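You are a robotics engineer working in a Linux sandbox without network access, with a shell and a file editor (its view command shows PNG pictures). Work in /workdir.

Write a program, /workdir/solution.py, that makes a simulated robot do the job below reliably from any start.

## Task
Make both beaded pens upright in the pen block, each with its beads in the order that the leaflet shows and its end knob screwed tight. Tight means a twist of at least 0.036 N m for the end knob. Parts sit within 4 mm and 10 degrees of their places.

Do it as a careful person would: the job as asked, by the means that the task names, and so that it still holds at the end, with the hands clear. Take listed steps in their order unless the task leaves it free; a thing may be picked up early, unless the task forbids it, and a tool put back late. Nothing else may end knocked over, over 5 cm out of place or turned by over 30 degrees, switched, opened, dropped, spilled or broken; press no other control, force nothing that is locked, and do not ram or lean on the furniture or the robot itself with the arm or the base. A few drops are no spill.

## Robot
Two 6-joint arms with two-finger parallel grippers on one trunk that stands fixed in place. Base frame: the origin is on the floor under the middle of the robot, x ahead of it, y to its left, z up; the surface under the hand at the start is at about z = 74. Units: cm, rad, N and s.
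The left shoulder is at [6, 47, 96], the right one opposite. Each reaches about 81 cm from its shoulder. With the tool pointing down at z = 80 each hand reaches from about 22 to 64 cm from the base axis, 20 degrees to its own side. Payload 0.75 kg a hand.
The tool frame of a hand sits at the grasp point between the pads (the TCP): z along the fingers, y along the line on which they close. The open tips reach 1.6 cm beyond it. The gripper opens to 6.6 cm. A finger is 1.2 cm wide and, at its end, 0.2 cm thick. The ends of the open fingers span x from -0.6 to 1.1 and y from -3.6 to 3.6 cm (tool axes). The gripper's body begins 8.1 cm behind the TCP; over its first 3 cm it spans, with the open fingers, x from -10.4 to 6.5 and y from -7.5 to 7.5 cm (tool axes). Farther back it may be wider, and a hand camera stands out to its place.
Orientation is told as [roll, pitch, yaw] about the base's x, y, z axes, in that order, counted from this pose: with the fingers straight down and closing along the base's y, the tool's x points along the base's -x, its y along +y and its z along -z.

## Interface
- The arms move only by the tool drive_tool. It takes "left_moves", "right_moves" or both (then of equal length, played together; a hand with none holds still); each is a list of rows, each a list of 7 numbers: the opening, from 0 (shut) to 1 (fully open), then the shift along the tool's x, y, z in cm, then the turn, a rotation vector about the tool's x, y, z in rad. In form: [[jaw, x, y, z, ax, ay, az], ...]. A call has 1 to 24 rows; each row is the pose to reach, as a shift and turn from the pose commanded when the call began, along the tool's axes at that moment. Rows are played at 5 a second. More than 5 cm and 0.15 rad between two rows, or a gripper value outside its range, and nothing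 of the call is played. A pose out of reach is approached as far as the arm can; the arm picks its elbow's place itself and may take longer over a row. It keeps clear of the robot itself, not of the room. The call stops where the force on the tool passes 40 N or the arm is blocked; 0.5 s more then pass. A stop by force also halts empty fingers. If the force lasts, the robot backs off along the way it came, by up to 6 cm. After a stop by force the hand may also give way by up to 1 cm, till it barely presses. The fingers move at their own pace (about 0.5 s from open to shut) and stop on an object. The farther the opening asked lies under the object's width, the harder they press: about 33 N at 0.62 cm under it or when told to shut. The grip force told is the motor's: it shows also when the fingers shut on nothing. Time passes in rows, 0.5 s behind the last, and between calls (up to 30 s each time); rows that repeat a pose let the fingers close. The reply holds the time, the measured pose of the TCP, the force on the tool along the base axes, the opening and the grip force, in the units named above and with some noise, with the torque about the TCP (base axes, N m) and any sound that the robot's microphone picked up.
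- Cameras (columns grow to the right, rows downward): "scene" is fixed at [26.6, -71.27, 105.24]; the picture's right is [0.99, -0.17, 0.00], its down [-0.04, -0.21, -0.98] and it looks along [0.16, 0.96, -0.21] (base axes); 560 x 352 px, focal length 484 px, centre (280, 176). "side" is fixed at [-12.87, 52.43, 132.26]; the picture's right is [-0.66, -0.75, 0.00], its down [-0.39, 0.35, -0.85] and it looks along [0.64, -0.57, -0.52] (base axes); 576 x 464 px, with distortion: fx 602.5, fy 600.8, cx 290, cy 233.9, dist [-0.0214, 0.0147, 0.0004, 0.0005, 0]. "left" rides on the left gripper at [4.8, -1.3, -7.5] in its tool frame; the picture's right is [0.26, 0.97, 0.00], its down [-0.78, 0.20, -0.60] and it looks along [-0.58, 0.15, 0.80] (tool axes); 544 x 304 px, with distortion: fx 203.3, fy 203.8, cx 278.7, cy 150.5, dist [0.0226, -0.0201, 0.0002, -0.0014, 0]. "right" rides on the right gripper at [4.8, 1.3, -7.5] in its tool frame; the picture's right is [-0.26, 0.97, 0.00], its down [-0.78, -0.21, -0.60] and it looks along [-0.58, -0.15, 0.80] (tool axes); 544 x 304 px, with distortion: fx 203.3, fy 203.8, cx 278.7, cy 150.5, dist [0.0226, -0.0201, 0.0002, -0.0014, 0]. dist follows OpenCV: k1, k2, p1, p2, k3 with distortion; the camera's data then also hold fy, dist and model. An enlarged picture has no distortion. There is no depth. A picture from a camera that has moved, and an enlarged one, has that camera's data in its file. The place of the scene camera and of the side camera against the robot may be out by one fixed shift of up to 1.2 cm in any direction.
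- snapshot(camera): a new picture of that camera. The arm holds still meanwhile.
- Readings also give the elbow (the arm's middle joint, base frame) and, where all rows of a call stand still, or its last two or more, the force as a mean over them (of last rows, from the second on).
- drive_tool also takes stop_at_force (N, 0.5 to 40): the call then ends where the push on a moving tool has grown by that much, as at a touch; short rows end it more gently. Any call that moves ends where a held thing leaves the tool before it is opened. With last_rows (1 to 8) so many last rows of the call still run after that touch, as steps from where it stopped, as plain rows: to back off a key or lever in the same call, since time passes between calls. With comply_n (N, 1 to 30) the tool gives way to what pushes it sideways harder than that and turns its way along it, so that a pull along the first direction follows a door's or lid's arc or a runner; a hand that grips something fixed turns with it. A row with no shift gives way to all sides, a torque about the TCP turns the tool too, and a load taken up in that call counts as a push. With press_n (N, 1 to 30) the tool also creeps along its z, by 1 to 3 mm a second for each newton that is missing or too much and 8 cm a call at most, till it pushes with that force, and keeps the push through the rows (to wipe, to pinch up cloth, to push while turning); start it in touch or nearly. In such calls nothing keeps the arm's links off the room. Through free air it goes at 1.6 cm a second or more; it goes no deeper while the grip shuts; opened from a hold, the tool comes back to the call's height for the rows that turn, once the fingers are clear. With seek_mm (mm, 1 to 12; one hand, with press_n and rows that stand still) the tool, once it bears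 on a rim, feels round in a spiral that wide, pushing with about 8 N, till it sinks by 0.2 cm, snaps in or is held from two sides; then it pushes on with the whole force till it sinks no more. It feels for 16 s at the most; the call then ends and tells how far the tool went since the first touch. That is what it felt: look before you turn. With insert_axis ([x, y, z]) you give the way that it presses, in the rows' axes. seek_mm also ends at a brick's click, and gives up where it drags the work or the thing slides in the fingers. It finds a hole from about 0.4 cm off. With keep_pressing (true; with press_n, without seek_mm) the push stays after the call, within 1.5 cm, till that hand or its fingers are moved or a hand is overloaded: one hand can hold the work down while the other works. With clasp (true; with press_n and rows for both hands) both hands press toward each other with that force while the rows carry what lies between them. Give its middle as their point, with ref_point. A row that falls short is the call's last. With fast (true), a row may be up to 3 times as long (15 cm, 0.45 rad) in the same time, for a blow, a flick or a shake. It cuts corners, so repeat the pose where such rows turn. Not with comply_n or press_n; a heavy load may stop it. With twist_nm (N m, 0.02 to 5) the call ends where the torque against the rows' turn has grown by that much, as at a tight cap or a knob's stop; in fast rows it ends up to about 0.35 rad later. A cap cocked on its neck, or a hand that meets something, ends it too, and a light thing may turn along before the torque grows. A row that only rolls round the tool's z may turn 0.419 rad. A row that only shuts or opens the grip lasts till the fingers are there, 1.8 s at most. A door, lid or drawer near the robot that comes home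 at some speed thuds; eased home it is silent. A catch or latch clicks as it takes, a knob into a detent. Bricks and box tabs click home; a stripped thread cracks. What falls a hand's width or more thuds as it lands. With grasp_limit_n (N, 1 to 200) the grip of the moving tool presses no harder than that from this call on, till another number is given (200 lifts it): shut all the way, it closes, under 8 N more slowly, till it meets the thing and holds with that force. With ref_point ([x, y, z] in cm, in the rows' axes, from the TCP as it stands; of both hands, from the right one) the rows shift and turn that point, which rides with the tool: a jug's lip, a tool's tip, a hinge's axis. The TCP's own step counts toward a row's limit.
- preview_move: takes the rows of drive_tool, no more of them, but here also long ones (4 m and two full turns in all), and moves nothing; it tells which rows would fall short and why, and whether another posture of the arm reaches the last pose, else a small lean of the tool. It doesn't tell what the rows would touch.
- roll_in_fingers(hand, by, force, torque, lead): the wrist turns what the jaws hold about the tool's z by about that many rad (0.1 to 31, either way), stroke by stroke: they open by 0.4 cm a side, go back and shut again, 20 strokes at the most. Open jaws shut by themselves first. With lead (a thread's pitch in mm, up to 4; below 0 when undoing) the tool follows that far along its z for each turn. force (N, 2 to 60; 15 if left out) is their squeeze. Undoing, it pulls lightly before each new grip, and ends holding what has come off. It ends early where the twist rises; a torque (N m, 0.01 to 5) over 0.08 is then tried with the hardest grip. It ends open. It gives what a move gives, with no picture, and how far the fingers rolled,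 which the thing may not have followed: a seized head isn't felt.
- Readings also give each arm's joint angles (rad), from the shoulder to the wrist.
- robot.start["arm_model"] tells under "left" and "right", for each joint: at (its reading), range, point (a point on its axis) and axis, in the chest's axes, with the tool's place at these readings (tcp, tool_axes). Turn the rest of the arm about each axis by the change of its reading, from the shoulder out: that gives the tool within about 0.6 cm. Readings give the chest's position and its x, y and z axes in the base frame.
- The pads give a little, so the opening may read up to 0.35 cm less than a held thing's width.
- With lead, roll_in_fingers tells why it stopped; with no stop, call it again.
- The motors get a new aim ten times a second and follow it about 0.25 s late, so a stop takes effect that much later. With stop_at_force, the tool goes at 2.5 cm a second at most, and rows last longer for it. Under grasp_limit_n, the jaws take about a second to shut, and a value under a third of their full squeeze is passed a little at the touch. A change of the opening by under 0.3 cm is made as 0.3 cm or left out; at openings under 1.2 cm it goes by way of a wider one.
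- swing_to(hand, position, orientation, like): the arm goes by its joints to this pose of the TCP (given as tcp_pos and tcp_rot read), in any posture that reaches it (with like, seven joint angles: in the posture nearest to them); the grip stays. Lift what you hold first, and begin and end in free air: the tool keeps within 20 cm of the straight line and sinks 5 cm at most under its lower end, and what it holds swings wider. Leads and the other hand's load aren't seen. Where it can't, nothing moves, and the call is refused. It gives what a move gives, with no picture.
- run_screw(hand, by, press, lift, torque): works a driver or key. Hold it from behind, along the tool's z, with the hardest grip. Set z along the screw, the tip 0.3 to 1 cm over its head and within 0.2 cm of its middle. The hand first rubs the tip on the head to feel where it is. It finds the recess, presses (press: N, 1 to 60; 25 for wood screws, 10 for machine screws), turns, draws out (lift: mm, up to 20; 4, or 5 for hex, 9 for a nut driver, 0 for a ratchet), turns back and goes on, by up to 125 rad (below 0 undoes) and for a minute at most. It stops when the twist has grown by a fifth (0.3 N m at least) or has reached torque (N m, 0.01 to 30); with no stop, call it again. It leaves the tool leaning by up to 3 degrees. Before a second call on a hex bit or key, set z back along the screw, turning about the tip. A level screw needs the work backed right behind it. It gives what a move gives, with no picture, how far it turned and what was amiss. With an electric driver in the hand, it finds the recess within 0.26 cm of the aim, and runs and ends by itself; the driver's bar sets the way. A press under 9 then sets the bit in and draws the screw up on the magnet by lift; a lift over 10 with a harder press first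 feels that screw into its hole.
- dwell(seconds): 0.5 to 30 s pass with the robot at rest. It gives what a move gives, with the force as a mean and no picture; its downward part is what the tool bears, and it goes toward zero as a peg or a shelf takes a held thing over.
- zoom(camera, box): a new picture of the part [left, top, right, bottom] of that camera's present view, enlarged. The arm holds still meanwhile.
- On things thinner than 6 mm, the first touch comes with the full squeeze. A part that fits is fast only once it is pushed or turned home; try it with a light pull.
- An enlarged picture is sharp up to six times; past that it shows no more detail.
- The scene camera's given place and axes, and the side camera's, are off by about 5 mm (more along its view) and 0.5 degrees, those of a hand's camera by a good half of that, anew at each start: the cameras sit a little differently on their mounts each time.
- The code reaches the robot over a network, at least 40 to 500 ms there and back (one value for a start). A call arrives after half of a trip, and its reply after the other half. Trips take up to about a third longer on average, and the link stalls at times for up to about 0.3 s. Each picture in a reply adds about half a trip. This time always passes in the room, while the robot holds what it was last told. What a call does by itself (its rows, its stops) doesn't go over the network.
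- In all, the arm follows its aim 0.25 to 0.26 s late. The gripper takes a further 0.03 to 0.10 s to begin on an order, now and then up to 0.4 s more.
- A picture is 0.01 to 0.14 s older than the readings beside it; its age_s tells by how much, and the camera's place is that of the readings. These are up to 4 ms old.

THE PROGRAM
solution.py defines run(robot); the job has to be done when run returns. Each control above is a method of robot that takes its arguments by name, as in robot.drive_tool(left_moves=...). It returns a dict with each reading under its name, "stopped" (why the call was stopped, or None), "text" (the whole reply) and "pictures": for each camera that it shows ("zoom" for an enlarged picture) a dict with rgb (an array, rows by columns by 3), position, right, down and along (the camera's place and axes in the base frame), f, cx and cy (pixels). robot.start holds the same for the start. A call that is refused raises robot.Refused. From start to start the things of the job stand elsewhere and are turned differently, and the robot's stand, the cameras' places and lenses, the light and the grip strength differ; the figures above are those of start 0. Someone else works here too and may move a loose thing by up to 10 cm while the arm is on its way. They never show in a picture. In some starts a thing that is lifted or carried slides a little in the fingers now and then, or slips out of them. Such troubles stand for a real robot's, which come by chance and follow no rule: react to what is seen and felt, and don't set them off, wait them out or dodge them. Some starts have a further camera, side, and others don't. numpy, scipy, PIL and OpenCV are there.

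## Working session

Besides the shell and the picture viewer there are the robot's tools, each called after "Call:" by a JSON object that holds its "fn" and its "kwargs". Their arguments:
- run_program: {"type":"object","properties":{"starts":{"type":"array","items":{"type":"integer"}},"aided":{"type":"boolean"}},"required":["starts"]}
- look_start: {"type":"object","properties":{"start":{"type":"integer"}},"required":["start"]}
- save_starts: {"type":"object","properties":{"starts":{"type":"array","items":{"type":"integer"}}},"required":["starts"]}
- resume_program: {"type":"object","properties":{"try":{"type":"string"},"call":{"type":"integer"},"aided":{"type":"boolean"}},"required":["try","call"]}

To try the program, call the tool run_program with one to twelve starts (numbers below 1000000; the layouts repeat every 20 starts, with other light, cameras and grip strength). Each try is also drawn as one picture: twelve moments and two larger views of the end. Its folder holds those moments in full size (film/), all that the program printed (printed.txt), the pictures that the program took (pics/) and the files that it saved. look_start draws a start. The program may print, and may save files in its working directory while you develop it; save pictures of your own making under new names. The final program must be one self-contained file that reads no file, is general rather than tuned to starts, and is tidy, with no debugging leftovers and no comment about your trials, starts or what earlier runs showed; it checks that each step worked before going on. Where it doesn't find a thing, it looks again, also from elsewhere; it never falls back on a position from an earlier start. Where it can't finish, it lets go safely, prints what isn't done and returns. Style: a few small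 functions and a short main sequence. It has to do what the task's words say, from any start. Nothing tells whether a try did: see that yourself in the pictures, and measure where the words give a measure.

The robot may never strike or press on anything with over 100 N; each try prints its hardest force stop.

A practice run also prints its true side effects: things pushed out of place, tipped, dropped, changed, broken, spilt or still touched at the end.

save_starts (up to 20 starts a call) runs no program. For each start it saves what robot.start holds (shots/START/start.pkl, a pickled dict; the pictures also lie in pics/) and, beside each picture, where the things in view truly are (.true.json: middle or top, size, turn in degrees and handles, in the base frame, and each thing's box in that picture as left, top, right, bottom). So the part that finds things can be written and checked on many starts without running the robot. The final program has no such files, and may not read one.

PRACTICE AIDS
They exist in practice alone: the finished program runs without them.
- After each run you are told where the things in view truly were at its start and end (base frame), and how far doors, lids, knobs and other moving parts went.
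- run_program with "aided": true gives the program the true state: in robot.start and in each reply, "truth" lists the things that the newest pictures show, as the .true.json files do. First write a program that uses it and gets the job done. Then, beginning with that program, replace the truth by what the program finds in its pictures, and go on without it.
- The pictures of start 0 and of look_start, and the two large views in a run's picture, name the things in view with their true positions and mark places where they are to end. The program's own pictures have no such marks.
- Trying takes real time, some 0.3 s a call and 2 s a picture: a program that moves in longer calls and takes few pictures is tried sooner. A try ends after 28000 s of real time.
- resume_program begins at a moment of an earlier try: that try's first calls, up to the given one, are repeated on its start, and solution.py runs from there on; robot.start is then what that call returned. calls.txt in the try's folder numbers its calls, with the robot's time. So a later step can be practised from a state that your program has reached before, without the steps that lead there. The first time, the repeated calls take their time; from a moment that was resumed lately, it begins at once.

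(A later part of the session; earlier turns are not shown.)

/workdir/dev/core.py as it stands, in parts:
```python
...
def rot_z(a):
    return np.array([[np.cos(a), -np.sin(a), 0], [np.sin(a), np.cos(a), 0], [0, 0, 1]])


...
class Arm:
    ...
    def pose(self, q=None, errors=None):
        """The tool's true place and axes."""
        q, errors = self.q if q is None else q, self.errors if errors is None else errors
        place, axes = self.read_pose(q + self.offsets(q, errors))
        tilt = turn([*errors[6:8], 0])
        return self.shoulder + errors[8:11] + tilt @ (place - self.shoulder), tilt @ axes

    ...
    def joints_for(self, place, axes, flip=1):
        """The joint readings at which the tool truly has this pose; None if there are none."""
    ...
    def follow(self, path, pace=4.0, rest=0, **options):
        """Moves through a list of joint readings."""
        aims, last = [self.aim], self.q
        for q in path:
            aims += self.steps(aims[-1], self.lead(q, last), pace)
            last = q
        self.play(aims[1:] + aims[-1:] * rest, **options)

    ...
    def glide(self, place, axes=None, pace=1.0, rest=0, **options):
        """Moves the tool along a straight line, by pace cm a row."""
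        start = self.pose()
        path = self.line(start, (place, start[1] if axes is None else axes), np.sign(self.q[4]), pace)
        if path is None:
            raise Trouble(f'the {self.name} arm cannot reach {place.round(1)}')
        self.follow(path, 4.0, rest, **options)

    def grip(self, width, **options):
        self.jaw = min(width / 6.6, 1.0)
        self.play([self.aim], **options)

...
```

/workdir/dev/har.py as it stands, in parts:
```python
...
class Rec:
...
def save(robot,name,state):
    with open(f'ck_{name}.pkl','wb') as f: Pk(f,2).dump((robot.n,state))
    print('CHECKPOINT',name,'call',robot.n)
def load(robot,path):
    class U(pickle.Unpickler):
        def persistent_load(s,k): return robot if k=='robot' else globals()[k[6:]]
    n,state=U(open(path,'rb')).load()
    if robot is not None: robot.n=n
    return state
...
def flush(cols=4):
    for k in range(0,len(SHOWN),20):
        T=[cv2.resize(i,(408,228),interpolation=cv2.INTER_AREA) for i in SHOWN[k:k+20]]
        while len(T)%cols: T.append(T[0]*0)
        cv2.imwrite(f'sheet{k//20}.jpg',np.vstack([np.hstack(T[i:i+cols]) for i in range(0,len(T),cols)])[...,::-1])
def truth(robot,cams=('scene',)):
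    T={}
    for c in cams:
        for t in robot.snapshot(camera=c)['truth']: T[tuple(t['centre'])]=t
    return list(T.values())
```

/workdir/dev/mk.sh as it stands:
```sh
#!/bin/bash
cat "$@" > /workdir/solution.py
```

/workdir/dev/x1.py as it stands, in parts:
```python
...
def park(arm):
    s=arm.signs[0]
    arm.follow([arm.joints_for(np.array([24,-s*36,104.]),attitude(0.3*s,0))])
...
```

Call:
{"fn": "resume_program", "kwargs": {"try": "runs/020_start17", "call": 111, "aided": true}}

```text
start 17: the program crashed; ended at 195 s after 18 calls; force stops 0; side effects: bp knob0 is still touched; picture: runs/021_start17/film.png
truly, at the start (base frame, cm): pen block middle [34.8, 3.9, 75.9], turned 5.0 degrees; round bead middle [55.5, 3.2, 74.7], turned 61.0 degrees; spacer bead middle [41.2, -13.1, 75.8], turned -92.0 degrees; large bead middle [45.6, 1.8, 75.0], turned -90.0 degrees; faceted bead middle [51.4, -9.6, 74.7], turned 158.0 degrees; round bead middle [32.1, -6.0, 74.7], turned 44.0 degrees; pen blank middle [44.4, 26.8, 76.2], turned -94.0 degrees; faceted bead middle [50.2, 0.9, 74.7], turned -138.0 degrees; round bead middle [46.2, -18.0, 76.1], turned 34.0 degrees; large bead middle [30.3, -15.1, 75.0], turned -58.0 degrees; spacer bead middle [51.2, -13.4, 75.8], turned -92.0 degrees; round bead middle [38.5, -2.6, 74.7], turned 98.0 degrees; pen blank middle [44.1, 21.2, 76.2], turned -94.0 degrees; end knob middle [44.4, 14.1, 74.7], turned 22.0 degrees; end knob middle [48.2, 2.0, 74.7], turned -87.0 degrees; pen rest middle [47.4, 23.8, 75.0], turned -94.0 degrees
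truly, at the end (base frame, cm): pen block middle [34.9, 4.0, 75.9], turned 5.0 degrees; round bead middle [55.5, 3.2, 74.7], turned 61.0 degrees; spacer bead middle [41.2, -13.1, 75.8], turned -92.0 degrees; large bead middle [45.6, 1.8, 75.0], turned -90.0 degrees; faceted bead middle [51.4, -9.6, 74.7], turned 158.0 degrees; round bead middle [32.1, -6.0, 74.7], turned 44.0 degrees; pen blank middle [38.8, 4.3, 82.7], turned 48.0 degrees; faceted bead middle [50.2, 0.9, 74.7], turned -138.0 degrees; round bead middle [46.2, -18.0, 76.1], turned 34.0 degrees; large bead middle [30.3, -15.1, 75.0], turned -58.0 degrees; spacer bead middle [51.2, -13.4, 75.8], turned -92.0 degrees; round bead middle [38.5, -2.6, 74.7], turned 98.0 degrees; pen blank middle [44.1, 21.2, 76.2], turned -94.0 degrees; end knob middle [48.2, 2.0, 74.7], turned -87.0 degrees; bead board middle [46.2, -15.8, 74.9], turned -92.0 degrees; pen rest middle [47.4, 23.7, 75.0], turned -94.0 degrees
 180.3 pos [38.82  4.04 92.59] F [2.32, -2.63, 3.26] M [0.2, 0.2, 0.02] w 1.16 13.9 {} None
-0.25 t 181.5 pos [38.86  4.05 92.39] F [-2.56, 3.14, 5.83] M [0.1, 0.2, 0.02] w 1.16 14.0 {} None
-0.4 t 182.7 pos [38.86  4.05 92.39] F [-2.74, 3.57, 6.4] M [0.1, 0.2, 0.03] w 1.16 13.8 {} None
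    [('pen b', [38.7, 4.3, 82.7], 67.0, 0)]
turn 1 t 184.4 pos [38.81  3.92 92.42] F [5.8, -9.3, 2.6] M [0.04, -0.02, 0.02] w 1.16 13.5 {} None
    [('pen b', [38.8, 4.3, 82.7], 66.0, 0), ('end k', [38.7, 4.3, 91.4], -52.0, 0)]
turn 2 t 186.1 pos [39.19  4.32 92.36] F [8.8, -9.2, 2.7] M [-0.21, 0.38, 0.31] w 1.16 13.7 {} None
    [('pen b', [38.9, 4.5, 82.7], 64.0, 2), ('end k', [39.2, 4.7, 91.4], -73.0, 2)]
turn 3 t 187.8 pos [39.94  4.97 92.26] F [10.7, -8.3, 4.6] M [0.0, 1.06, 0.62] w 1.16 14.7 {} None
    [('pen b', [39.3, 4.7, 82.7], 59.0, 7), ('end k', [40.1, 5.3, 91.3], -95.0, 6)]
turn 4 t 189.7 pos [40.07  5.12 92.23] F [12.7, -8.9, 4.9] M [-0.47, 0.94, 0.43] w 1.16 13.5 {} None
    [('pen b', [39.4, 4.7, 82.7], 51.0, 7), ('end k', [40.3, 5.4, 91.3], -118.0, 7)]
turn 5 t 191.4 pos [38.61  4.19 92.26] F [7.2, -7.9, 5.6] M [0.17, -0.1, 0.01] w 1.16 13.9 {} None
    [('pen b', [38.9, 4.3, 82.7], 49.0, 1), ('end k', [39.0, 4.3, 91.4], -145.0, 1)]
turn 6 t 193.1 pos [38.55  4.24 92.26] F [-1.3, 2.7, 2.0] M [-0.08, -0.25, 0.0] w 1.16 13.3 {} None
    [('pen b', [38.9, 4.2, 82.7], 49.0, 0)]
turn 7 t 194.9 pos [38.5   4.46 92.1 ] F [-2.1, 3.3, 1.2] M [0.07, 0.02, 0.02] w 1.16 13.7 {} None
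    [('pen b', [38.8, 4.3, 82.7], 48.0, 0)]
Traceback (most recent call last):
  File "solution.py", line 584, in run
    try: main(robot)
         ~~~~^^^^^^^
  File "solution.py", line 596, in main
    L.sag=sag.copy();L.follow([L.joints_for(*at(-.45-.02*k,-.4*k+d)) for d in(.3,.2,.1,0)],rest=1);info(L,f'turn {k}');T()
                     ~~~~~~~~^^^^^^^^^^^^^^^^^^^^^^^^^^^^^^^^^^^^^^^^^^^^^^^^^^^^^^^^^^^^^^^^^^^^^
  File "solution.py", line 191, in follow
    aims += self.steps(aims[-1], self.lead(q, last), pace)
                                 ~~~~~~~~~^^^^^^^^^
  File "solution.py", line 185, in lead
    return q - self.sag + self.PLAY * np.clip((q - start) / .0018, -1, 1) ** 3
           ~~^~~~~~~~~~
TypeError: unsupported operand type(s) for -: 'NoneType' and 'float'
```

```bash
cd /workdir && head -30 runs/021_start17/printed.txt
```

```text
0 t 180.3 pos [38.82  4.04 92.59] F [2.32, -2.63, 3.26] M [0.2, 0.2, 0.02] w 1.16 13.9 {} None
-0.25 t 181.5 pos [38.86  4.05 92.39] F [-2.56, 3.14, 5.83] M [0.1, 0.2, 0.02] w 1.16 14.0 {} None
-0.4 t 182.7 pos [38.86  4.05 92.39] F [-2.74, 3.57, 6.4] M [0.1, 0.2, 0.03] w 1.16 13.8 {} None
    [('pen b', [38.7, 4.3, 82.7], 67.0, 0)]
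turn 1 t 184.4 pos [38.81  3.92 92.42] F [5.8, -9.3, 2.6] M [0.04, -0.02, 0.02] w 1.16 13.5 {} None
    [('pen b', [38.8, 4.3, 82.7], 66.0, 0), ('end k', [38.7, 4.3, 91.4], -52.0, 0)]
turn 2 t 186.1 pos [39.19  4.32 92.36] F [8.8, -9.2, 2.7] M [-0.21, 0.38, 0.31] w 1.16 13.7 {} None
    [('pen b', [38.9, 4.5, 82.7], 64.0, 2), ('end k', [39.2, 4.7, 91.4], -73.0, 2)]
turn 3 t 187.8 pos [39.94  4.97 92.26] F [10.7, -8.3, 4.6] M [0.0, 1.06, 0.62] w 1.16 14.7 {} None
    [('pen b', [39.3, 4.7, 82.7], 59.0, 7), ('end k', [40.1, 5.3, 91.3], -95.0, 6)]
turn 4 t 189.7 pos [40.07  5.12 92.23] F [12.7, -8.9, 4.9] M [-0.47, 0.94, 0.43] w 1.16 13.5 {} None
    [('pen b', [39.4, 4.7, 82.7], 51.0, 7), ('end k', [40.3, 5.4, 91.3], -118.0, 7)]
turn 5 t 191.4 pos [38.61  4.19 92.26] F [7.2, -7.9, 5.6] M [0.17, -0.1, 0.01] w 1.16 13.9 {} None
    [('pen b', [38.9, 4.3, 82.7], 49.0, 1), ('end k', [39.0, 4.3, 91.4], -145.0, 1)]
turn 6 t 193.1 pos [38.55  4.24 92.26] F [-1.3, 2.7, 2.0] M [-0.08, -0.25, 0.0] w 1.16 13.3 {} None
    [('pen b', [38.9, 4.2, 82.7], 49.0, 0)]
turn 7 t 194.9 pos [38.5   4.46 92.1 ] F [-2.1, 3.3, 1.2] M [0.07, 0.02, 0.02] w 1.16 13.7 {} None
    [('pen b', [38.8, 4.3, 82.7], 48.0, 0)]
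Traceback (most recent call last):
  File "solution.py", line 584, in run
    try: main(robot)
         ~~~~^^^^^^^
  File "solution.py", line 596, in main
    L.sag=sag.copy();L.follow([L.joints_for(*at(-.45-.02*k,-.4*k+d)) for d in(.3,.2,.1,0)],rest=1);info(L,f'turn {k}');T()
                     ~~~~~~~~^^^^^^^^^^^^^^^^^^^^^^^^^^^^^^^^^^^^^^^^^^^^^^^^^^^^^^^^^^^^^^^^^^^^^
  File "solution.py", line 191, in follow
```

```bash
cd /workdir && cat > dev/e10.py <<'E'
def run(robot):
    robot=Rec(robot)
    try: main(robot)
    finally: flush()
def main(robot):
    S=load(robot,'/workdir/runs/020_start17/ck_above.pkl');L,Rr=arms=S['arms'];top=S['top'];hc,hR=S['held'];A=S['A']
    Rr.glide(Rr.pose()[0]-Rr.pose()[1][:,2]*8,pace=3);park(Rr)
    at=lambda dz,a=0:(top+[0,0,dz+.68]-rot_z(a)@A@hc,rot_z(a)@A)
    def T(k):
        print(k,L.pose()[0]+L.pose()[1]@hc,L.reply['left_ft_force'],L.width,[(t['name'][:5],t['centre'],t['yaw'],t['tilt']) for t in truth(robot,('left',)) if t['centre'][2]>80],[s for s in L.reply['text'].split('\n') if 'sound' in s or 'heard' in s or 'mic' in s])
    sag=L.sag.copy()
    def arc(dz,a,b,rest=1):
        L.sag=sag.copy();L.follow([L.joints_for(*at(dz,x)) for x in np.linspace(a,b,int(abs(b-a)/.1)+2)[1:]],rest=rest)
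    for dz in(0,-.25,-.4):
        L.sag=sag.copy();L.glide(*at(dz),pace=.5,rest=2)
    T('on');arc(-.4,0,-1.57);T('first')
    save(robot,'first',S)
    for k in range(8):
        L.grip(2.2);arc(-.35,-1.57,1.57);T('back');L.grip(0);arc(-.45,1.57,-1.57);T(k)
    save(robot,'turned',S)
E
dev/mk.sh dev/core.py dev/vis.py dev/har.py dev/x1.py dev/e10.py
```

```text
(no output)
```

Call:
{"fn": "resume_program", "kwargs": {"try": "runs/020_start17", "call": 111, "aided": true}}

```text
start 17: the program ran to its end; ended at 338 s after 72 calls; force stops 0; side effects: bp knob0 is still touched; picture: runs/022_start17/film.png
truly, at the start (base frame, cm): pen block middle [34.8, 3.9, 75.9], turned 5.0 degrees; round bead middle [55.5, 3.2, 74.7], turned 61.0 degrees; spacer bead middle [41.2, -13.1, 75.8], turned -92.0 degrees; large bead middle [45.6, 1.8, 75.0], turned -90.0 degrees; faceted bead middle [51.4, -9.6, 74.7], turned 158.0 degrees; round bead middle [32.1, -6.0, 74.7], turned 44.0 degrees; pen blank middle [44.4, 26.8, 76.2], turned -94.0 degrees; faceted bead middle [50.2, 0.9, 74.7], turned -138.0 degrees; round bead middle [46.2, -18.0, 76.1], turned 34.0 degrees; large bead middle [30.3, -15.1, 75.0], turned -58.0 degrees; spacer bead middle [51.2, -13.4, 75.8], turned -92.0 degrees; round bead middle [38.5, -2.6, 74.7], turned 98.0 degrees; pen blank middle [44.1, 21.2, 76.2], turned -94.0 degrees; end knob middle [44.4, 14.1, 74.7], turned 22.0 degrees; end knob middle [48.2, 2.0, 74.7], turned -87.0 degrees; pen rest middle [47.4, 23.8, 75.0], turned -94.0 degrees
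truly, at the end (base frame, cm): pen block middle [34.8, 3.9, 75.9], turned 5.0 degrees; round bead middle [55.5, 3.2, 74.7], turned 61.0 degrees; spacer bead middle [41.2, -13.1, 75.8], turned -92.0 degrees; large bead middle [45.6, 1.8, 75.0], turned -90.0 degrees; faceted bead middle [51.4, -9.6, 74.7], turned 158.0 degrees; round bead middle [32.1, -6.0, 74.7], turned 44.0 degrees; pen blank middle [38.6, 4.2, 82.7], turned 140.0 degrees; faceted bead middle [50.2, 0.9, 74.7], turned -138.0 degrees; round bead middle [46.2, -18.0, 76.1], turned 34.0 degrees; large bead middle [30.3, -15.1, 75.0], turned -58.0 degrees; spacer bead middle [51.2, -13.4, 75.8], turned -92.0 degrees; round bead middle [38.5, -2.6, 74.7], turned 98.0 degrees; pen blank middle [44.1, 21.2, 76.2], turned -94.0 degrees; end knob middle [38.3, 4.0, 91.4], turned -120.0 degrees; end knob middle [48.2, 2.0, 74.7], turned -87.0 degrees; bead board middle [46.2, -15.8, 74.9], turned -92.0 degrees
on [38.75  4.18 91.12] [8.2, -10.0, 9.0] 1.16 [('pen b', [38.7, 4.3, 82.7], 68.0, 1), ('end k', [38.7, 4.3, 91.4], -30.0, 1)] []
first [38.6   4.16 91.09] [8.9, -11.7, 3.0] 1.14 [('pen b', [38.7, 4.3, 82.7], 65.0, 1), ('end k', [38.7, 4.3, 91.4], -120.0, 0)] []
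CHECKPOINT first call 119
back [38.57  4.2  90.59] [2.4, -3.7, -3.8] 2.24 [('pen b', [38.8, 4.3, 82.7], 65.0, 0), ('end k', [38.7, 4.3, 91.4], -120.0, 0)] []
0 [38.66  4.19 90.71] [6.2, -9.0, 0.4] 1.14 [('pen b', [38.6, 4.2, 82.7], -61.0, 1), ('end k', [38.5, 4.1, 91.4], 61.0, 1)] []
back [38.58  4.24 90.6 ] [-0.2, 0.4, -4.5] 2.24 [('pen b', [38.8, 4.3, 82.7], -61.0, 0), ('end k', [38.8, 4.3, 91.4], 61.0, 0)] []
1 [38.81  4.18 90.63] [10.4, -14.2, 0.3] 1.12 [('pen b', [38.7, 4.2, 82.7], 121.0, 0), ('end k', [38.7, 4.2, 91.4], -119.0, 0)] []
back [38.55  4.15 90.61] [10.8, -13.2, 0.0] 2.24 [('pen b', [38.7, 4.3, 82.7], 121.0, 0), ('end k', [38.7, 4.3, 91.4], -119.0, 0)] []
2 [38.71  4.19 90.56] [10.0, -12.8, -0.9] 1.14 [('pen b', [38.6, 4.2, 82.7], -58.0, 1), ('end k', [38.5, 4.1, 91.4], 61.0, 1)] []
back [38.46  4.09 90.58] [11.0, -13.2, -0.5] 2.24 [('pen b', [38.6, 4.2, 82.7], -58.0, 1), ('end k', [38.5, 4.1, 91.4], 61.0, 1)] []
3 [38.64  4.22 90.59] [10.3, -14.6, 1.3] 1.14 [('pen b', [38.7, 4.3, 82.7], 123.0, 0), ('end k', [38.6, 4.3, 91.4], -119.0, 0)] []
back [38.57  4.11 90.59] [10.6, -13.7, 0.2] 2.24 [('pen b', [38.7, 4.3, 82.7], 123.0, 0), ('end k', [38.7, 4.3, 91.4], -119.0, 0)] []
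4 [38.76  4.26 90.62] [7.8, -10.9, -1.6] 1.14 [('pen b', [38.7, 4.3, 82.7], -55.0, 1), ('end k', [38.6, 4.2, 91.4], 61.0, 1)] []
back [38.57  4.08 90.65] [1.9, -2.4, -3.2] 2.24 [('pen b', [38.7, 4.3, 82.7], -55.0, 0), ('end k', [38.8, 4.3, 91.4], 61.0, 0)] []
5 [38.66  4.28 90.67] [11.5, -14.6, 0.4] 1.12 [('pen b', [38.6, 4.2, 82.7], 136.0, 1), ('end k', [38.4, 4.1, 91.4], -119.0, 1)] []
back [38.51  4.06 90.65] [10.6, -14.2, 0.1] 2.24 [('pen b', [38.6, 4.2, 82.7], 136.0, 2), ('end k', [38.4, 4.0, 91.4], -119.0, 2)] []
6 [38.7   4.22 90.67] [4.9, -5.5, -2.0] 1.14 [('pen b', [38.7, 4.3, 82.7], -40.0, 0), ('end k', [38.8, 4.3, 91.4], 61.0, 0)] []
back [38.48  4.08 90.55] [10.0, -14.1, 0.0] 2.24 [('pen b', [38.7, 4.3, 82.7], -40.0, 0), ('end k', [38.7, 4.3, 91.4], 61.0, 0)] []
7 [38.61  4.19 90.55] [10.4, -14.0, 0.7] 1.12 [('pen b', [38.6, 4.2, 82.7], 140.0, 2), ('end k', [38.3, 4.0, 91.4], -120.0, 2)] []
CHECKPOINT turned call 183
```

```bash
cd /workdir && head -12 runs/022_start17/printed.txt
```

```text
on [38.75  4.18 91.12] [8.2, -10.0, 9.0] 1.16 [('pen b', [38.7, 4.3, 82.7], 68.0, 1), ('end k', [38.7, 4.3, 91.4], -30.0, 1)] []
first [38.6   4.16 91.09] [8.9, -11.7, 3.0] 1.14 [('pen b', [38.7, 4.3, 82.7], 65.0, 1), ('end k', [38.7, 4.3, 91.4], -120.0, 0)] []
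CHECKPOINT first call 119
back [38.57  4.2  90.59] [2.4, -3.7, -3.8] 2.24 [('pen b', [38.8, 4.3, 82.7], 65.0, 0), ('end k', [38.7, 4.3, 91.4], -120.0, 0)] []
0 [38.66  4.19 90.71] [6.2, -9.0, 0.4] 1.14 [('pen b', [38.6, 4.2, 82.7], -61.0, 1), ('end k', [38.5, 4.1, 91.4], 61.0, 1)] []
back [38.58  4.24 90.6 ] [-0.2, 0.4, -4.5] 2.24 [('pen b', [38.8, 4.3, 82.7], -61.0, 0), ('end k', [38.8, 4.3, 91.4], 61.0, 0)] []
1 [38.81  4.18 90.63] [10.4, -14.2, 0.3] 1.12 [('pen b', [38.7, 4.2, 82.7], 121.0, 0), ('end k', [38.7, 4.2, 91.4], -119.0, 0)] []
back [38.55  4.15 90.61] [10.8, -13.2, 0.0] 2.24 [('pen b', [38.7, 4.3, 82.7], 121.0, 0), ('end k', [38.7, 4.3, 91.4], -119.0, 0)] []
2 [38.71  4.19 90.56] [10.0, -12.8, -0.9] 1.14 [('pen b', [38.6, 4.2, 82.7], -58.0, 1), ('end k', [38.5, 4.1, 91.4], 61.0, 1)] []
back [38.46  4.09 90.58] [11.0, -13.2, -0.5] 2.24 [('pen b', [38.6, 4.2, 82.7], -58.0, 1), ('end k', [38.5, 4.1, 91.4], 61.0, 1)] []
3 [38.64  4.22 90.59] [10.3, -14.6, 1.3] 1.14 [('pen b', [38.7, 4.3, 82.7], 123.0, 0), ('end k', [38.6, 4.3, 91.4], -119.0, 0)] []
back [38.57  4.11 90.59] [10.6, -13.7, 0.2] 2.24 [('pen b', [38.7, 4.3, 82.7], 123.0, 0), ('end k', [38.7, 4.3, 91.4], -119.0, 0)] []
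```

```bash
cd /workdir && ls && ls dev runs && cat dev/core.py
```

```text
dev
pics
runs
shots
solution.py
start0
v
dev:
an1.py
an2.py
an3.py
core.py
e1.py
e10.py
e2.py
e3.py
e4.py
e5.py
e6.py
e7.py
e8.py
e9.py
fit.py
har.py
lib0.py
mk.sh
off.py
py
sfm.py
shape.py
sheet.py
t2.py
t_cal.py
vis.py
x1.py

runs:
002_start1
003_start3
004_start3
005_start1
005_start12
005_start6
006_start1
007_start1
008_start14
008_start4
009_start0
009_start11
009_start7
009_start9
010_start17
011_start17
012_start17
013_start17
014_start17
015_start17
016_start17
017_start17
018_start17
019_start17
020_start17
021_start17
022_start17
"""Builds two beaded pens upright in the pen block."""
import itertools

import cv2
import numpy as np
from numpy.linalg import norm
from scipy.optimize import least_squares
from scipy.spatial.transform import Rotation

UP = np.array([0.0, 0.0, 1.0])
DOWN = np.diag([-1.0, 1.0, -1.0])          # tool axes with the fingers straight down


class Trouble(Exception):
    """A step did not work."""


# ---------------------------------------------------------------- geometry

def unit(v):
    return v / norm(v, axis=-1, keepdims=True)


def turn(vector):
    return cv2.Rodrigues(np.asarray(vector, float))[0]


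def turn_of(matrix):
    return Rotation.from_matrix(matrix).as_rotvec()


def rot_y(a):
    return np.array([[np.cos(a), 0, np.sin(a)], [0, 1, 0], [-np.sin(a), 0, np.cos(a)]])


def rot_z(a):
    return np.array([[np.cos(a), -np.sin(a), 0], [np.sin(a), np.cos(a), 0], [0, 0, 1]])


def wrap(a):
    return (a + np.pi) % (2 * np.pi) - np.pi


def attitude(heading, lean, spin=0.0):
    """Tool axes with the fingers leaning from straight down toward a heading."""
    return rot_z(heading) @ rot_y(np.pi - lean) @ rot_z(spin)


def crossing(origins, rays):
    """The point nearest to some rays."""
    across = np.eye(3) - rays[:, :, None] * rays[:, None, :]
    return np.linalg.solve(across.sum(0) + 1e-9 * np.eye(3), np.einsum('nij,nj->i', across, origins))


# ---------------------------------------------------------------- one arm

class Arm:
    """An arm that is steered by the true pose of its tool.

    Its errors are 6 joint offsets, the base's tilt (2) and shift (3), the camera's turn (3) and
    shift (3) on its mount, and the sag of three joints under gravity.
    """
    ERROR_SIZE = np.array([.015, .01, .01, .05, .05, .05] + [.005] * 2 + [.3] * 3
                          + [.004] * 3 + [.3] * 3 + [.002] * 3)
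    PLAY = np.array([.0025, .011, .004, .002, .003, .002])     # half of each joint's dead band, rad

    def __init__(self, robot, name):
        self.robot, self.name = robot, name
        model = robot.start['arm_model'][name]
        self.signs = np.array([1, 1, 1, 1, 1, 1] if name == 'right' else [-1, 1, 1, -1, 1, -1])
        points, chest = np.array(model['point']), np.array(robot.start['chest position'])
        self.shoulder = points[1] + chest
        self.links = norm(np.diff([points[1], points[3], points[5], model['tcp']], axis=0), axis=1)
        upper = points[3] - points[1]
        self.crank = np.arctan2(norm(upper[:2]), upper[2]) - model['at'][1]
        self.limits = np.delete(model['range'], 2, 0)
        self.errors = np.zeros(len(self.ERROR_SIZE))
        self.q = np.delete(model['at'], 2) * self.signs
        self.aim = self.q.copy()
        self.sag = np.zeros(6)
        self.jaw = 1.0
        self.reply = robot.start
        place, axes = self.read_pose(self.q)
        self.picture = robot.start['pictures'][name]
        self.mount = np.array([4.82, 1.275 * self.signs[0], -7.46]), axes.T @ camera_axes(self.picture)
        self.camera_shift = self.picture['position'] - place - axes @ self.mount[0]

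    def read_pose(self, q):
        """The tool's place and axes as the robot reads them at joint angles q."""
        yaw = rot_z(q[0])
        fore = yaw @ rot_y(q[1] + q[2])
        axes = fore @ rot_z(q[3]) @ rot_y(q[4]) @ rot_z(q[5])
        upper = yaw @ rot_y(q[1] + self.crank)
        return self.shoulder + self.links @ [upper[:, 2], fore[:, 2], axes[:, 2]], axes

    def read_joints(self, place, axes, flip=1):
        """The inverse of read_pose; None where the arm is too short."""
        upper, fore, hand = self.links
        wrist = place - hand * axes[:, 2] - self.shoulder
        far = norm(wrist)
        if not 15 < far < upper + fore:
            return None
        bend = np.arccos((far ** 2 - upper ** 2 - fore ** 2) / (2 * upper * fore))
        pitch = np.arccos(wrist[2] / far) - np.arcsin(fore * np.sin(bend) / far)
        yaw = np.arctan2(wrist[1], wrist[0])
        rest = (rot_z(yaw) @ rot_y(pitch + bend)).T @ axes
        return np.array([yaw, pitch - self.crank, bend + self.crank,
                         np.arctan2(flip * rest[1, 2], flip * rest[0, 2]),
                         flip * np.arccos(np.clip(rest[2, 2], -1, 1)),
                         np.arctan2(flip * rest[2, 1], -flip * rest[2, 0])])

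    def offsets(self, q, errors):
        fore, tool = q[1] + q[2], np.sin(q[1] + q[2]) * np.cos(q[4]) + np.cos(q[1] + q[2]) * np.sin(q[4]) * np.cos(q[3])
        wrist = np.cos(fore) * np.sin(q[4]) + np.sin(fore) * np.cos(q[4]) * np.cos(q[3])
        loads = [0, np.sin(q[1] + self.crank) + .6 * np.sin(fore) + .15 * tool, np.sin(fore) + .25 * tool, 0, wrist, 0]
        return errors[:6] + np.array([0, errors[17], errors[18], 0, errors[19], 0]) * loads

    def pose(self, q=None, errors=None):
        """The tool's true place and axes."""
        q, errors = self.q if q is None else q, self.errors if errors is None else errors
        place, axes = self.read_pose(q + self.offsets(q, errors))
        tilt = turn([*errors[6:8], 0])
        return self.shoulder + errors[8:11] + tilt @ (place - self.shoulder), tilt @ axes

    def camera_pose(self, q, errors=None):
        errors = self.errors if errors is None else errors
        place, axes = self.pose(q, errors)
        return place + axes @ (self.mount[0] + errors[14:17]), axes @ turn(errors[11:14]) @ self.mount[1]

    def joints_for(self, place, axes, flip=1):
        """The joint readings at which the tool truly has this pose; None if there are none."""
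        tilt = turn([*self.errors[6:8], 0])
        q = self.read_joints(self.shoulder + tilt.T @ (place - self.shoulder - self.errors[8:11]), tilt.T @ axes, flip)
        if q is None:
            return None
        q = wrap(q - self.offsets(q, self.errors))
        inside = (q > self.limits[:, 0] + .05) & (q < self.limits[:, 1] - .05)
        return q if inside.all() and q[2] > self.crank + .22 else None

    def heading(self, place):
        return np.arctan2(*(place - self.shoulder)[1::-1])

    def note(self, reply):
        """Takes the joint angles from a reply, refined by the finer reading of the tool's place."""
        self.reply = reply
        q = np.delete(reply[self.name + '_joint angles'], 2) * self.signs
        place = self.read_pose(q)[0]
        slope = np.array([self.read_pose(q + 1e-4 * e)[0] - place for e in np.eye(6)]).T / 1e-4
        miss = reply[self.name + '_tcp_pos'] - place
        self.q = q + slope.T @ np.linalg.solve(slope @ slope.T + 100 * np.eye(3), miss)

    @property
    def width(self):
        return self.reply[self.name + '_width']

    def play(self, aims, **options):
        """Sends joint aims as rows, in as many calls as it takes."""
        aims = list(aims)
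        while aims:
            place, axes = self.read_pose(self.aim)
            rows = []
            while aims and len(rows) < 24 and not (rows and norm(rows[-1][4:]) > 2.8):
                self.aim = aims.pop(0)
                goal, goal_axes = self.read_pose(self.aim)
                rows.append([float(v) for v in (self.jaw, *axes.T @ (goal - place), *turn_of(axes.T @ goal_axes))])
            before = self.q
            self.note(self.robot.drive_tool(**{self.name + '_moves': rows}, **options))
            if self.reply['stopped']:
                self.aim = self.q.copy()
                raise Trouble(f'the {self.name} arm stopped: {self.reply["stopped"]}')
            lag, moved = self.q - self.aim, self.q - before
            held = np.clip(self.sag, lag - self.PLAY, lag + self.PLAY)
            self.sag += .7 * (np.where(np.abs(moved) > .002, lag + np.sign(moved) * self.PLAY, held) - self.sag)

    def steps(self, start, end, pace):
        """Joint aims from start to end, at most pace cm apart at the tool."""
        knots = [self.read_pose(q) for q in np.linspace(start, end, 9)]
        shift = max(norm(a[0] - b[0]) for a, b in zip(knots, knots[1:]))
        angle = max(norm(turn_of(a[1].T @ b[1])) for a, b in zip(knots, knots[1:]))
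        count = max(8 * shift / pace, 8 * angle / .13, np.abs(end - start).max() / .2, 1)
        return list(np.linspace(start, end, int(np.ceil(count)) + 1)[1:])

    def lead(self, q, start):
        """The aim that brings the joints from start to q, in spite of their friction."""
        return q - self.sag + self.PLAY * np.clip((q - start) / .0018, -1, 1) ** 3

    def follow(self, path, pace=4.0, rest=0, **options):
        """Moves through a list of joint readings."""
        aims, last = [self.aim], self.q
        for q in path:
            aims += self.steps(aims[-1], self.lead(q, last), pace)
            last = q
        self.play(aims[1:] + aims[-1:] * rest, **options)

    def line(self, start, end, flip, spacing=1.0):
        """The joint readings along a straight line between two poses; None if it leaves the arm's reach."""
        swing = turn_of(start[1].T @ end[1])
        count = int(max(norm(end[0] - start[0]) / spacing, norm(swing) / .08)) + 1
        path = [self.joints_for(start[0] + t * (end[0] - start[0]), start[1] @ turn(t * swing), flip) for t in np.arange(1, count + 1) / count]
        return None if any(q is None for q in path) else path

    def glide(self, place, axes=None, pace=1.0, rest=0, **options):
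        """Moves the tool along a straight line, by pace cm a row."""
        start = self.pose()
        path = self.line(start, (place, start[1] if axes is None else axes), np.sign(self.q[4]), pace)
        if path is None:
            raise Trouble(f'the {self.name} arm cannot reach {place.round(1)}')
        self.follow(path, 4.0, rest, **options)

    def grip(self, width, **options):
        self.jaw = min(width / 6.6, 1.0)
        self.play([self.aim], **options)

    def look(self, point=None, radius=None):
        """A picture from the hand's camera: all of it, or enlarged on a ball around a point."""
        if point is None:
            picture = self.robot.snapshot(camera=self.name)['pictures'][self.name]
        else:
            whole = View(self, self.picture, self.q)
            height, width = whole.rgb.shape[:2]
            ball = whole.project(point + radius * np.vstack([whole.axes.T[:2], -whole.axes.T[:2]]))
            half = max(np.ptp(ball[:, 1]), np.ptp(ball[:, 0]) * height / width, height / 6) / 2
            half = np.array([width / height, 1]) * min(half, height / 2.2)
            middle = np.clip(ball.mean(0), half, [width, height] - half)
            box = [int(round(v)) for v in (*middle - half, *middle + half)]
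            picture = self.robot.zoom(camera=self.name, box=box)['pictures']['zoom']
        axes = camera_axes(picture) @ self.mount[1].T
        q = self.read_joints(picture['position'] - self.camera_shift - axes @ self.mount[0], axes, np.sign(self.q[4]))
        return View(self, picture, self.q if q is None or np.abs(q - self.q).max() > .05 else q)


# ---------------------------------------------------------------- pictures

def camera_axes(picture):
    u, _, v = np.linalg.svd(np.array([picture['right'], picture['down'], picture['along']]).T)
    return u @ v


class View:
    """A picture from a hand's camera, with the camera's true place and axes."""

    def __init__(self, arm, picture, q):
        self.arm, self.q, self.rgb, self.width = arm, q, picture['rgb'], arm.width
        self.f = picture['f']
        self.matrix = np.array([[self.f, 0, picture['cx'] - .5], [0, picture.get('fy', self.f), picture['cy'] - .5], [0, 0, 1]])
        self.dist = np.array(picture.get('dist', np.zeros(5)), float)
        self.cache = {}
        self.update()

    def update(self):
        self.place, self.axes = self.arm.camera_pose(self.q)

    def project(self, points):
        local = (np.reshape(points, (-1, 3)) - self.place) @ self.axes
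        flat = local[:, :2] / np.maximum(local[:, 2:], 1e-3)
        r2 = np.minimum((flat ** 2).sum(1, keepdims=True), 3.0)
        k1, k2, p1, p2 = self.dist[:4]
        bent = flat * (1 + k1 * r2 + k2 * r2 ** 2 + 2 * np.clip(flat, -2, 2) @ [[p2], [p1]]) + r2 * [p2, p1]
        return bent * np.diag(self.matrix)[:2] + self.matrix[:2, 2]

    def flat(self, pixels):
        return cv2.undistortPoints(np.reshape(pixels, (-1, 1, 2)).astype(float), self.matrix, self.dist)[:, 0]

    def rays(self, pixels):
        flat = self.flat(pixels)
        return unit(np.c_[flat, np.ones(len(flat))] @ self.axes.T)

    def at_height(self, pixels, z):
        rays = self.rays(pixels)
        return self.place + rays * ((z - self.place[2]) / rays[:, 2:])

    def layers(self, colour, step):
        """Log brightness of red, green and blue, and likeness to a colour, blurred to suit a step."""
        key = colour, round(2 * np.log2(step))
        if key not in self.cache:
            like = likeness(self.rgb, colour) if colour in COLOURS else np.zeros(self.rgb.shape[:2], np.float32)
            stack = np.dstack([np.log(self.rgb.astype(np.float32) + 10), like])
            self.cache[key] = cv2.GaussianBlur(stack, (0, 0), .55 * 2 ** (key[1] / 2))
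        return self.cache[key]


# ---------------------------------------------------------------- calibration

def landmarks(view):
    """SIFT points of a picture, away from the black fingers."""
    bright = cv2.morphologyEx((view.rgb.max(2) > 75).astype(np.uint8), cv2.MORPH_CLOSE, np.ones((9, 9)))
    sift = cv2.SIFT_create(1200, contrastThreshold=.02, enable_precise_upscale=True)
    points, marks = sift.detectAndCompute(cv2.cvtColor(view.rgb, cv2.COLOR_RGB2GRAY), cv2.erode(bright, np.ones((7, 7))))
    return view.flat([p.pt for p in points]), np.sqrt(marks / marks.sum(1, keepdims=True))


def matches(a, b):
    likeness = a @ b.T
    best = likeness.argmax(1)
    gaps = np.sqrt(2.00001 - 2 * np.partition(likeness, -2, axis=1)[:, -2:])
    good = np.flatnonzero((likeness.argmax(0)[best] == np.arange(len(a))) & (gaps[:, 1] < .75 * gaps[:, 0]))
    return good, best[good]


def tracks(views, flats, pairs, slack):
    """Chains the matches that agree with the cameras' poses; gives 3D points and their sightings."""
    rays = [unit(np.c_[f, np.ones(len(f))] @ v.axes.T) for v, f in zip(views, flats)]
    groups = {}
    for (i, j), (a, b) in pairs.items():
        good = np.abs(np.cross(rays[i][a], rays[j][b]) @ unit(views[i].place - views[j].place)) < slack
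        for m, n in zip(a[good], b[good]):
            one, two = groups.get((i, m), {i: m}), groups.get((j, n), {j: n})
            if one is not two and not one.keys() & two.keys():
                one.update(two)
                groups.update({key: one for key in one.items()})
    points, sightings = [], []
    for group in {id(g): g for g in groups.values() if len(g) > 2}.values():
        origins, seen = np.array([views[i].place for i in group]), np.array([rays[i][m] for i, m in group.items()])
        point = crossing(origins, seen)
        if np.median(norm(unit(point - origins) - seen, axis=1)) < slack and 8 < norm(point - origins, axis=1).min() < 120:
            sightings += [(i, len(points), *flats[i][m]) for i, m in group.items()]
            points.append(point)
    return np.array(points), np.array(sightings)


def adjust(arms, views, points, sightings, scales):
    """Bundle adjustment of the arms' errors and the points; gives the misses in pixels."""
    which, point = sightings[:, :2].T.astype(int)
    size, f = len(Arm.ERROR_SIZE), views[0].f
    prior = np.tile(Arm.ERROR_SIZE, len(arms)) ** -2.0
    for scale in scales:
        slopes = np.zeros((len(views), 6, size * len(arms)))
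        for view, slope in zip(views, slopes):
            for k in range(size):
                place, axes = view.arm.camera_pose(view.q, view.arm.errors + 1e-5 * np.eye(size)[k])
                spin = axes @ view.axes.T
                slope[:, arms.index(view.arm) * size + k] = np.r_[spin[2, 1], spin[0, 2], spin[1, 0], place - view.place] / 1e-5
        axes, offset = np.array([v.axes for v in views])[which], points[point] - np.array([v.place for v in views])[which]
        local = np.einsum('nji,nj->ni', axes, offset)
        depth = np.maximum(local[:, 2:], 1)
        miss = (local[:, :2] / depth - sightings[:, 2:]) * f
        weight = 2 / np.sqrt(1 + (miss ** 2).sum(1, keepdims=True) / scale ** 2)
        by_point = (axes[:, :, :2] - axes[:, :, 2:] * (local[:, :2] / depth)[:, None]).transpose(0, 2, 1) * (f * weight / depth)[..., None]
        by_error = np.concatenate([np.cross(by_point, offset[:, None]), -by_point], 2) @ slopes[which]
        own, mixed, pull = np.zeros((len(points), 3, 3)) + 1e-3 * np.eye(3), np.zeros((len(points), 3, len(prior))), np.zeros((len(points), 3))
        np.add.at(own, point, by_point.transpose(0, 2, 1) @ by_point)
        np.add.at(mixed, point, by_point.transpose(0, 2, 1) @ by_error)
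        np.add.at(pull, point, np.einsum('nij,ni->nj', by_point, miss * weight))
        own = np.linalg.inv(own)
        flat, shared = by_error.reshape(-1, len(prior)), (own @ mixed).reshape(-1, len(prior))
        step = -np.linalg.solve(flat.T @ flat + np.diag(prior) - mixed.reshape(-1, len(prior)).T @ shared,
                                flat.T @ (miss * weight).ravel() + prior * np.concatenate([a.errors for a in arms]) - shared.T @ pull.ravel())
        points -= np.einsum('nij,nj->ni', own, pull + mixed @ step)
        for arm, change in zip(arms, step.reshape(len(arms), -1)):
            arm.errors = arm.errors + change
        for view in views:
            view.update()
    return norm(miss, axis=1)


def calibrate(arms, views):
    """Finds the arms' errors from pictures of the same things taken in many postures."""
    flats, marks = zip(*map(landmarks, views))
    pairs = {(i, j): matches(marks[i], marks[j]) for i, j in itertools.combinations(range(len(views)), 2)}
    for slack, scales in ((.1, np.geomspace(10, 1, 8)), (.012, np.geomspace(2, .5, 5)), (.005, [.5] * 4)):
        points, sightings = tracks(views, flats, pairs, slack)
        misses = adjust(arms, views, points, sightings, scales)
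    return points, misses
```

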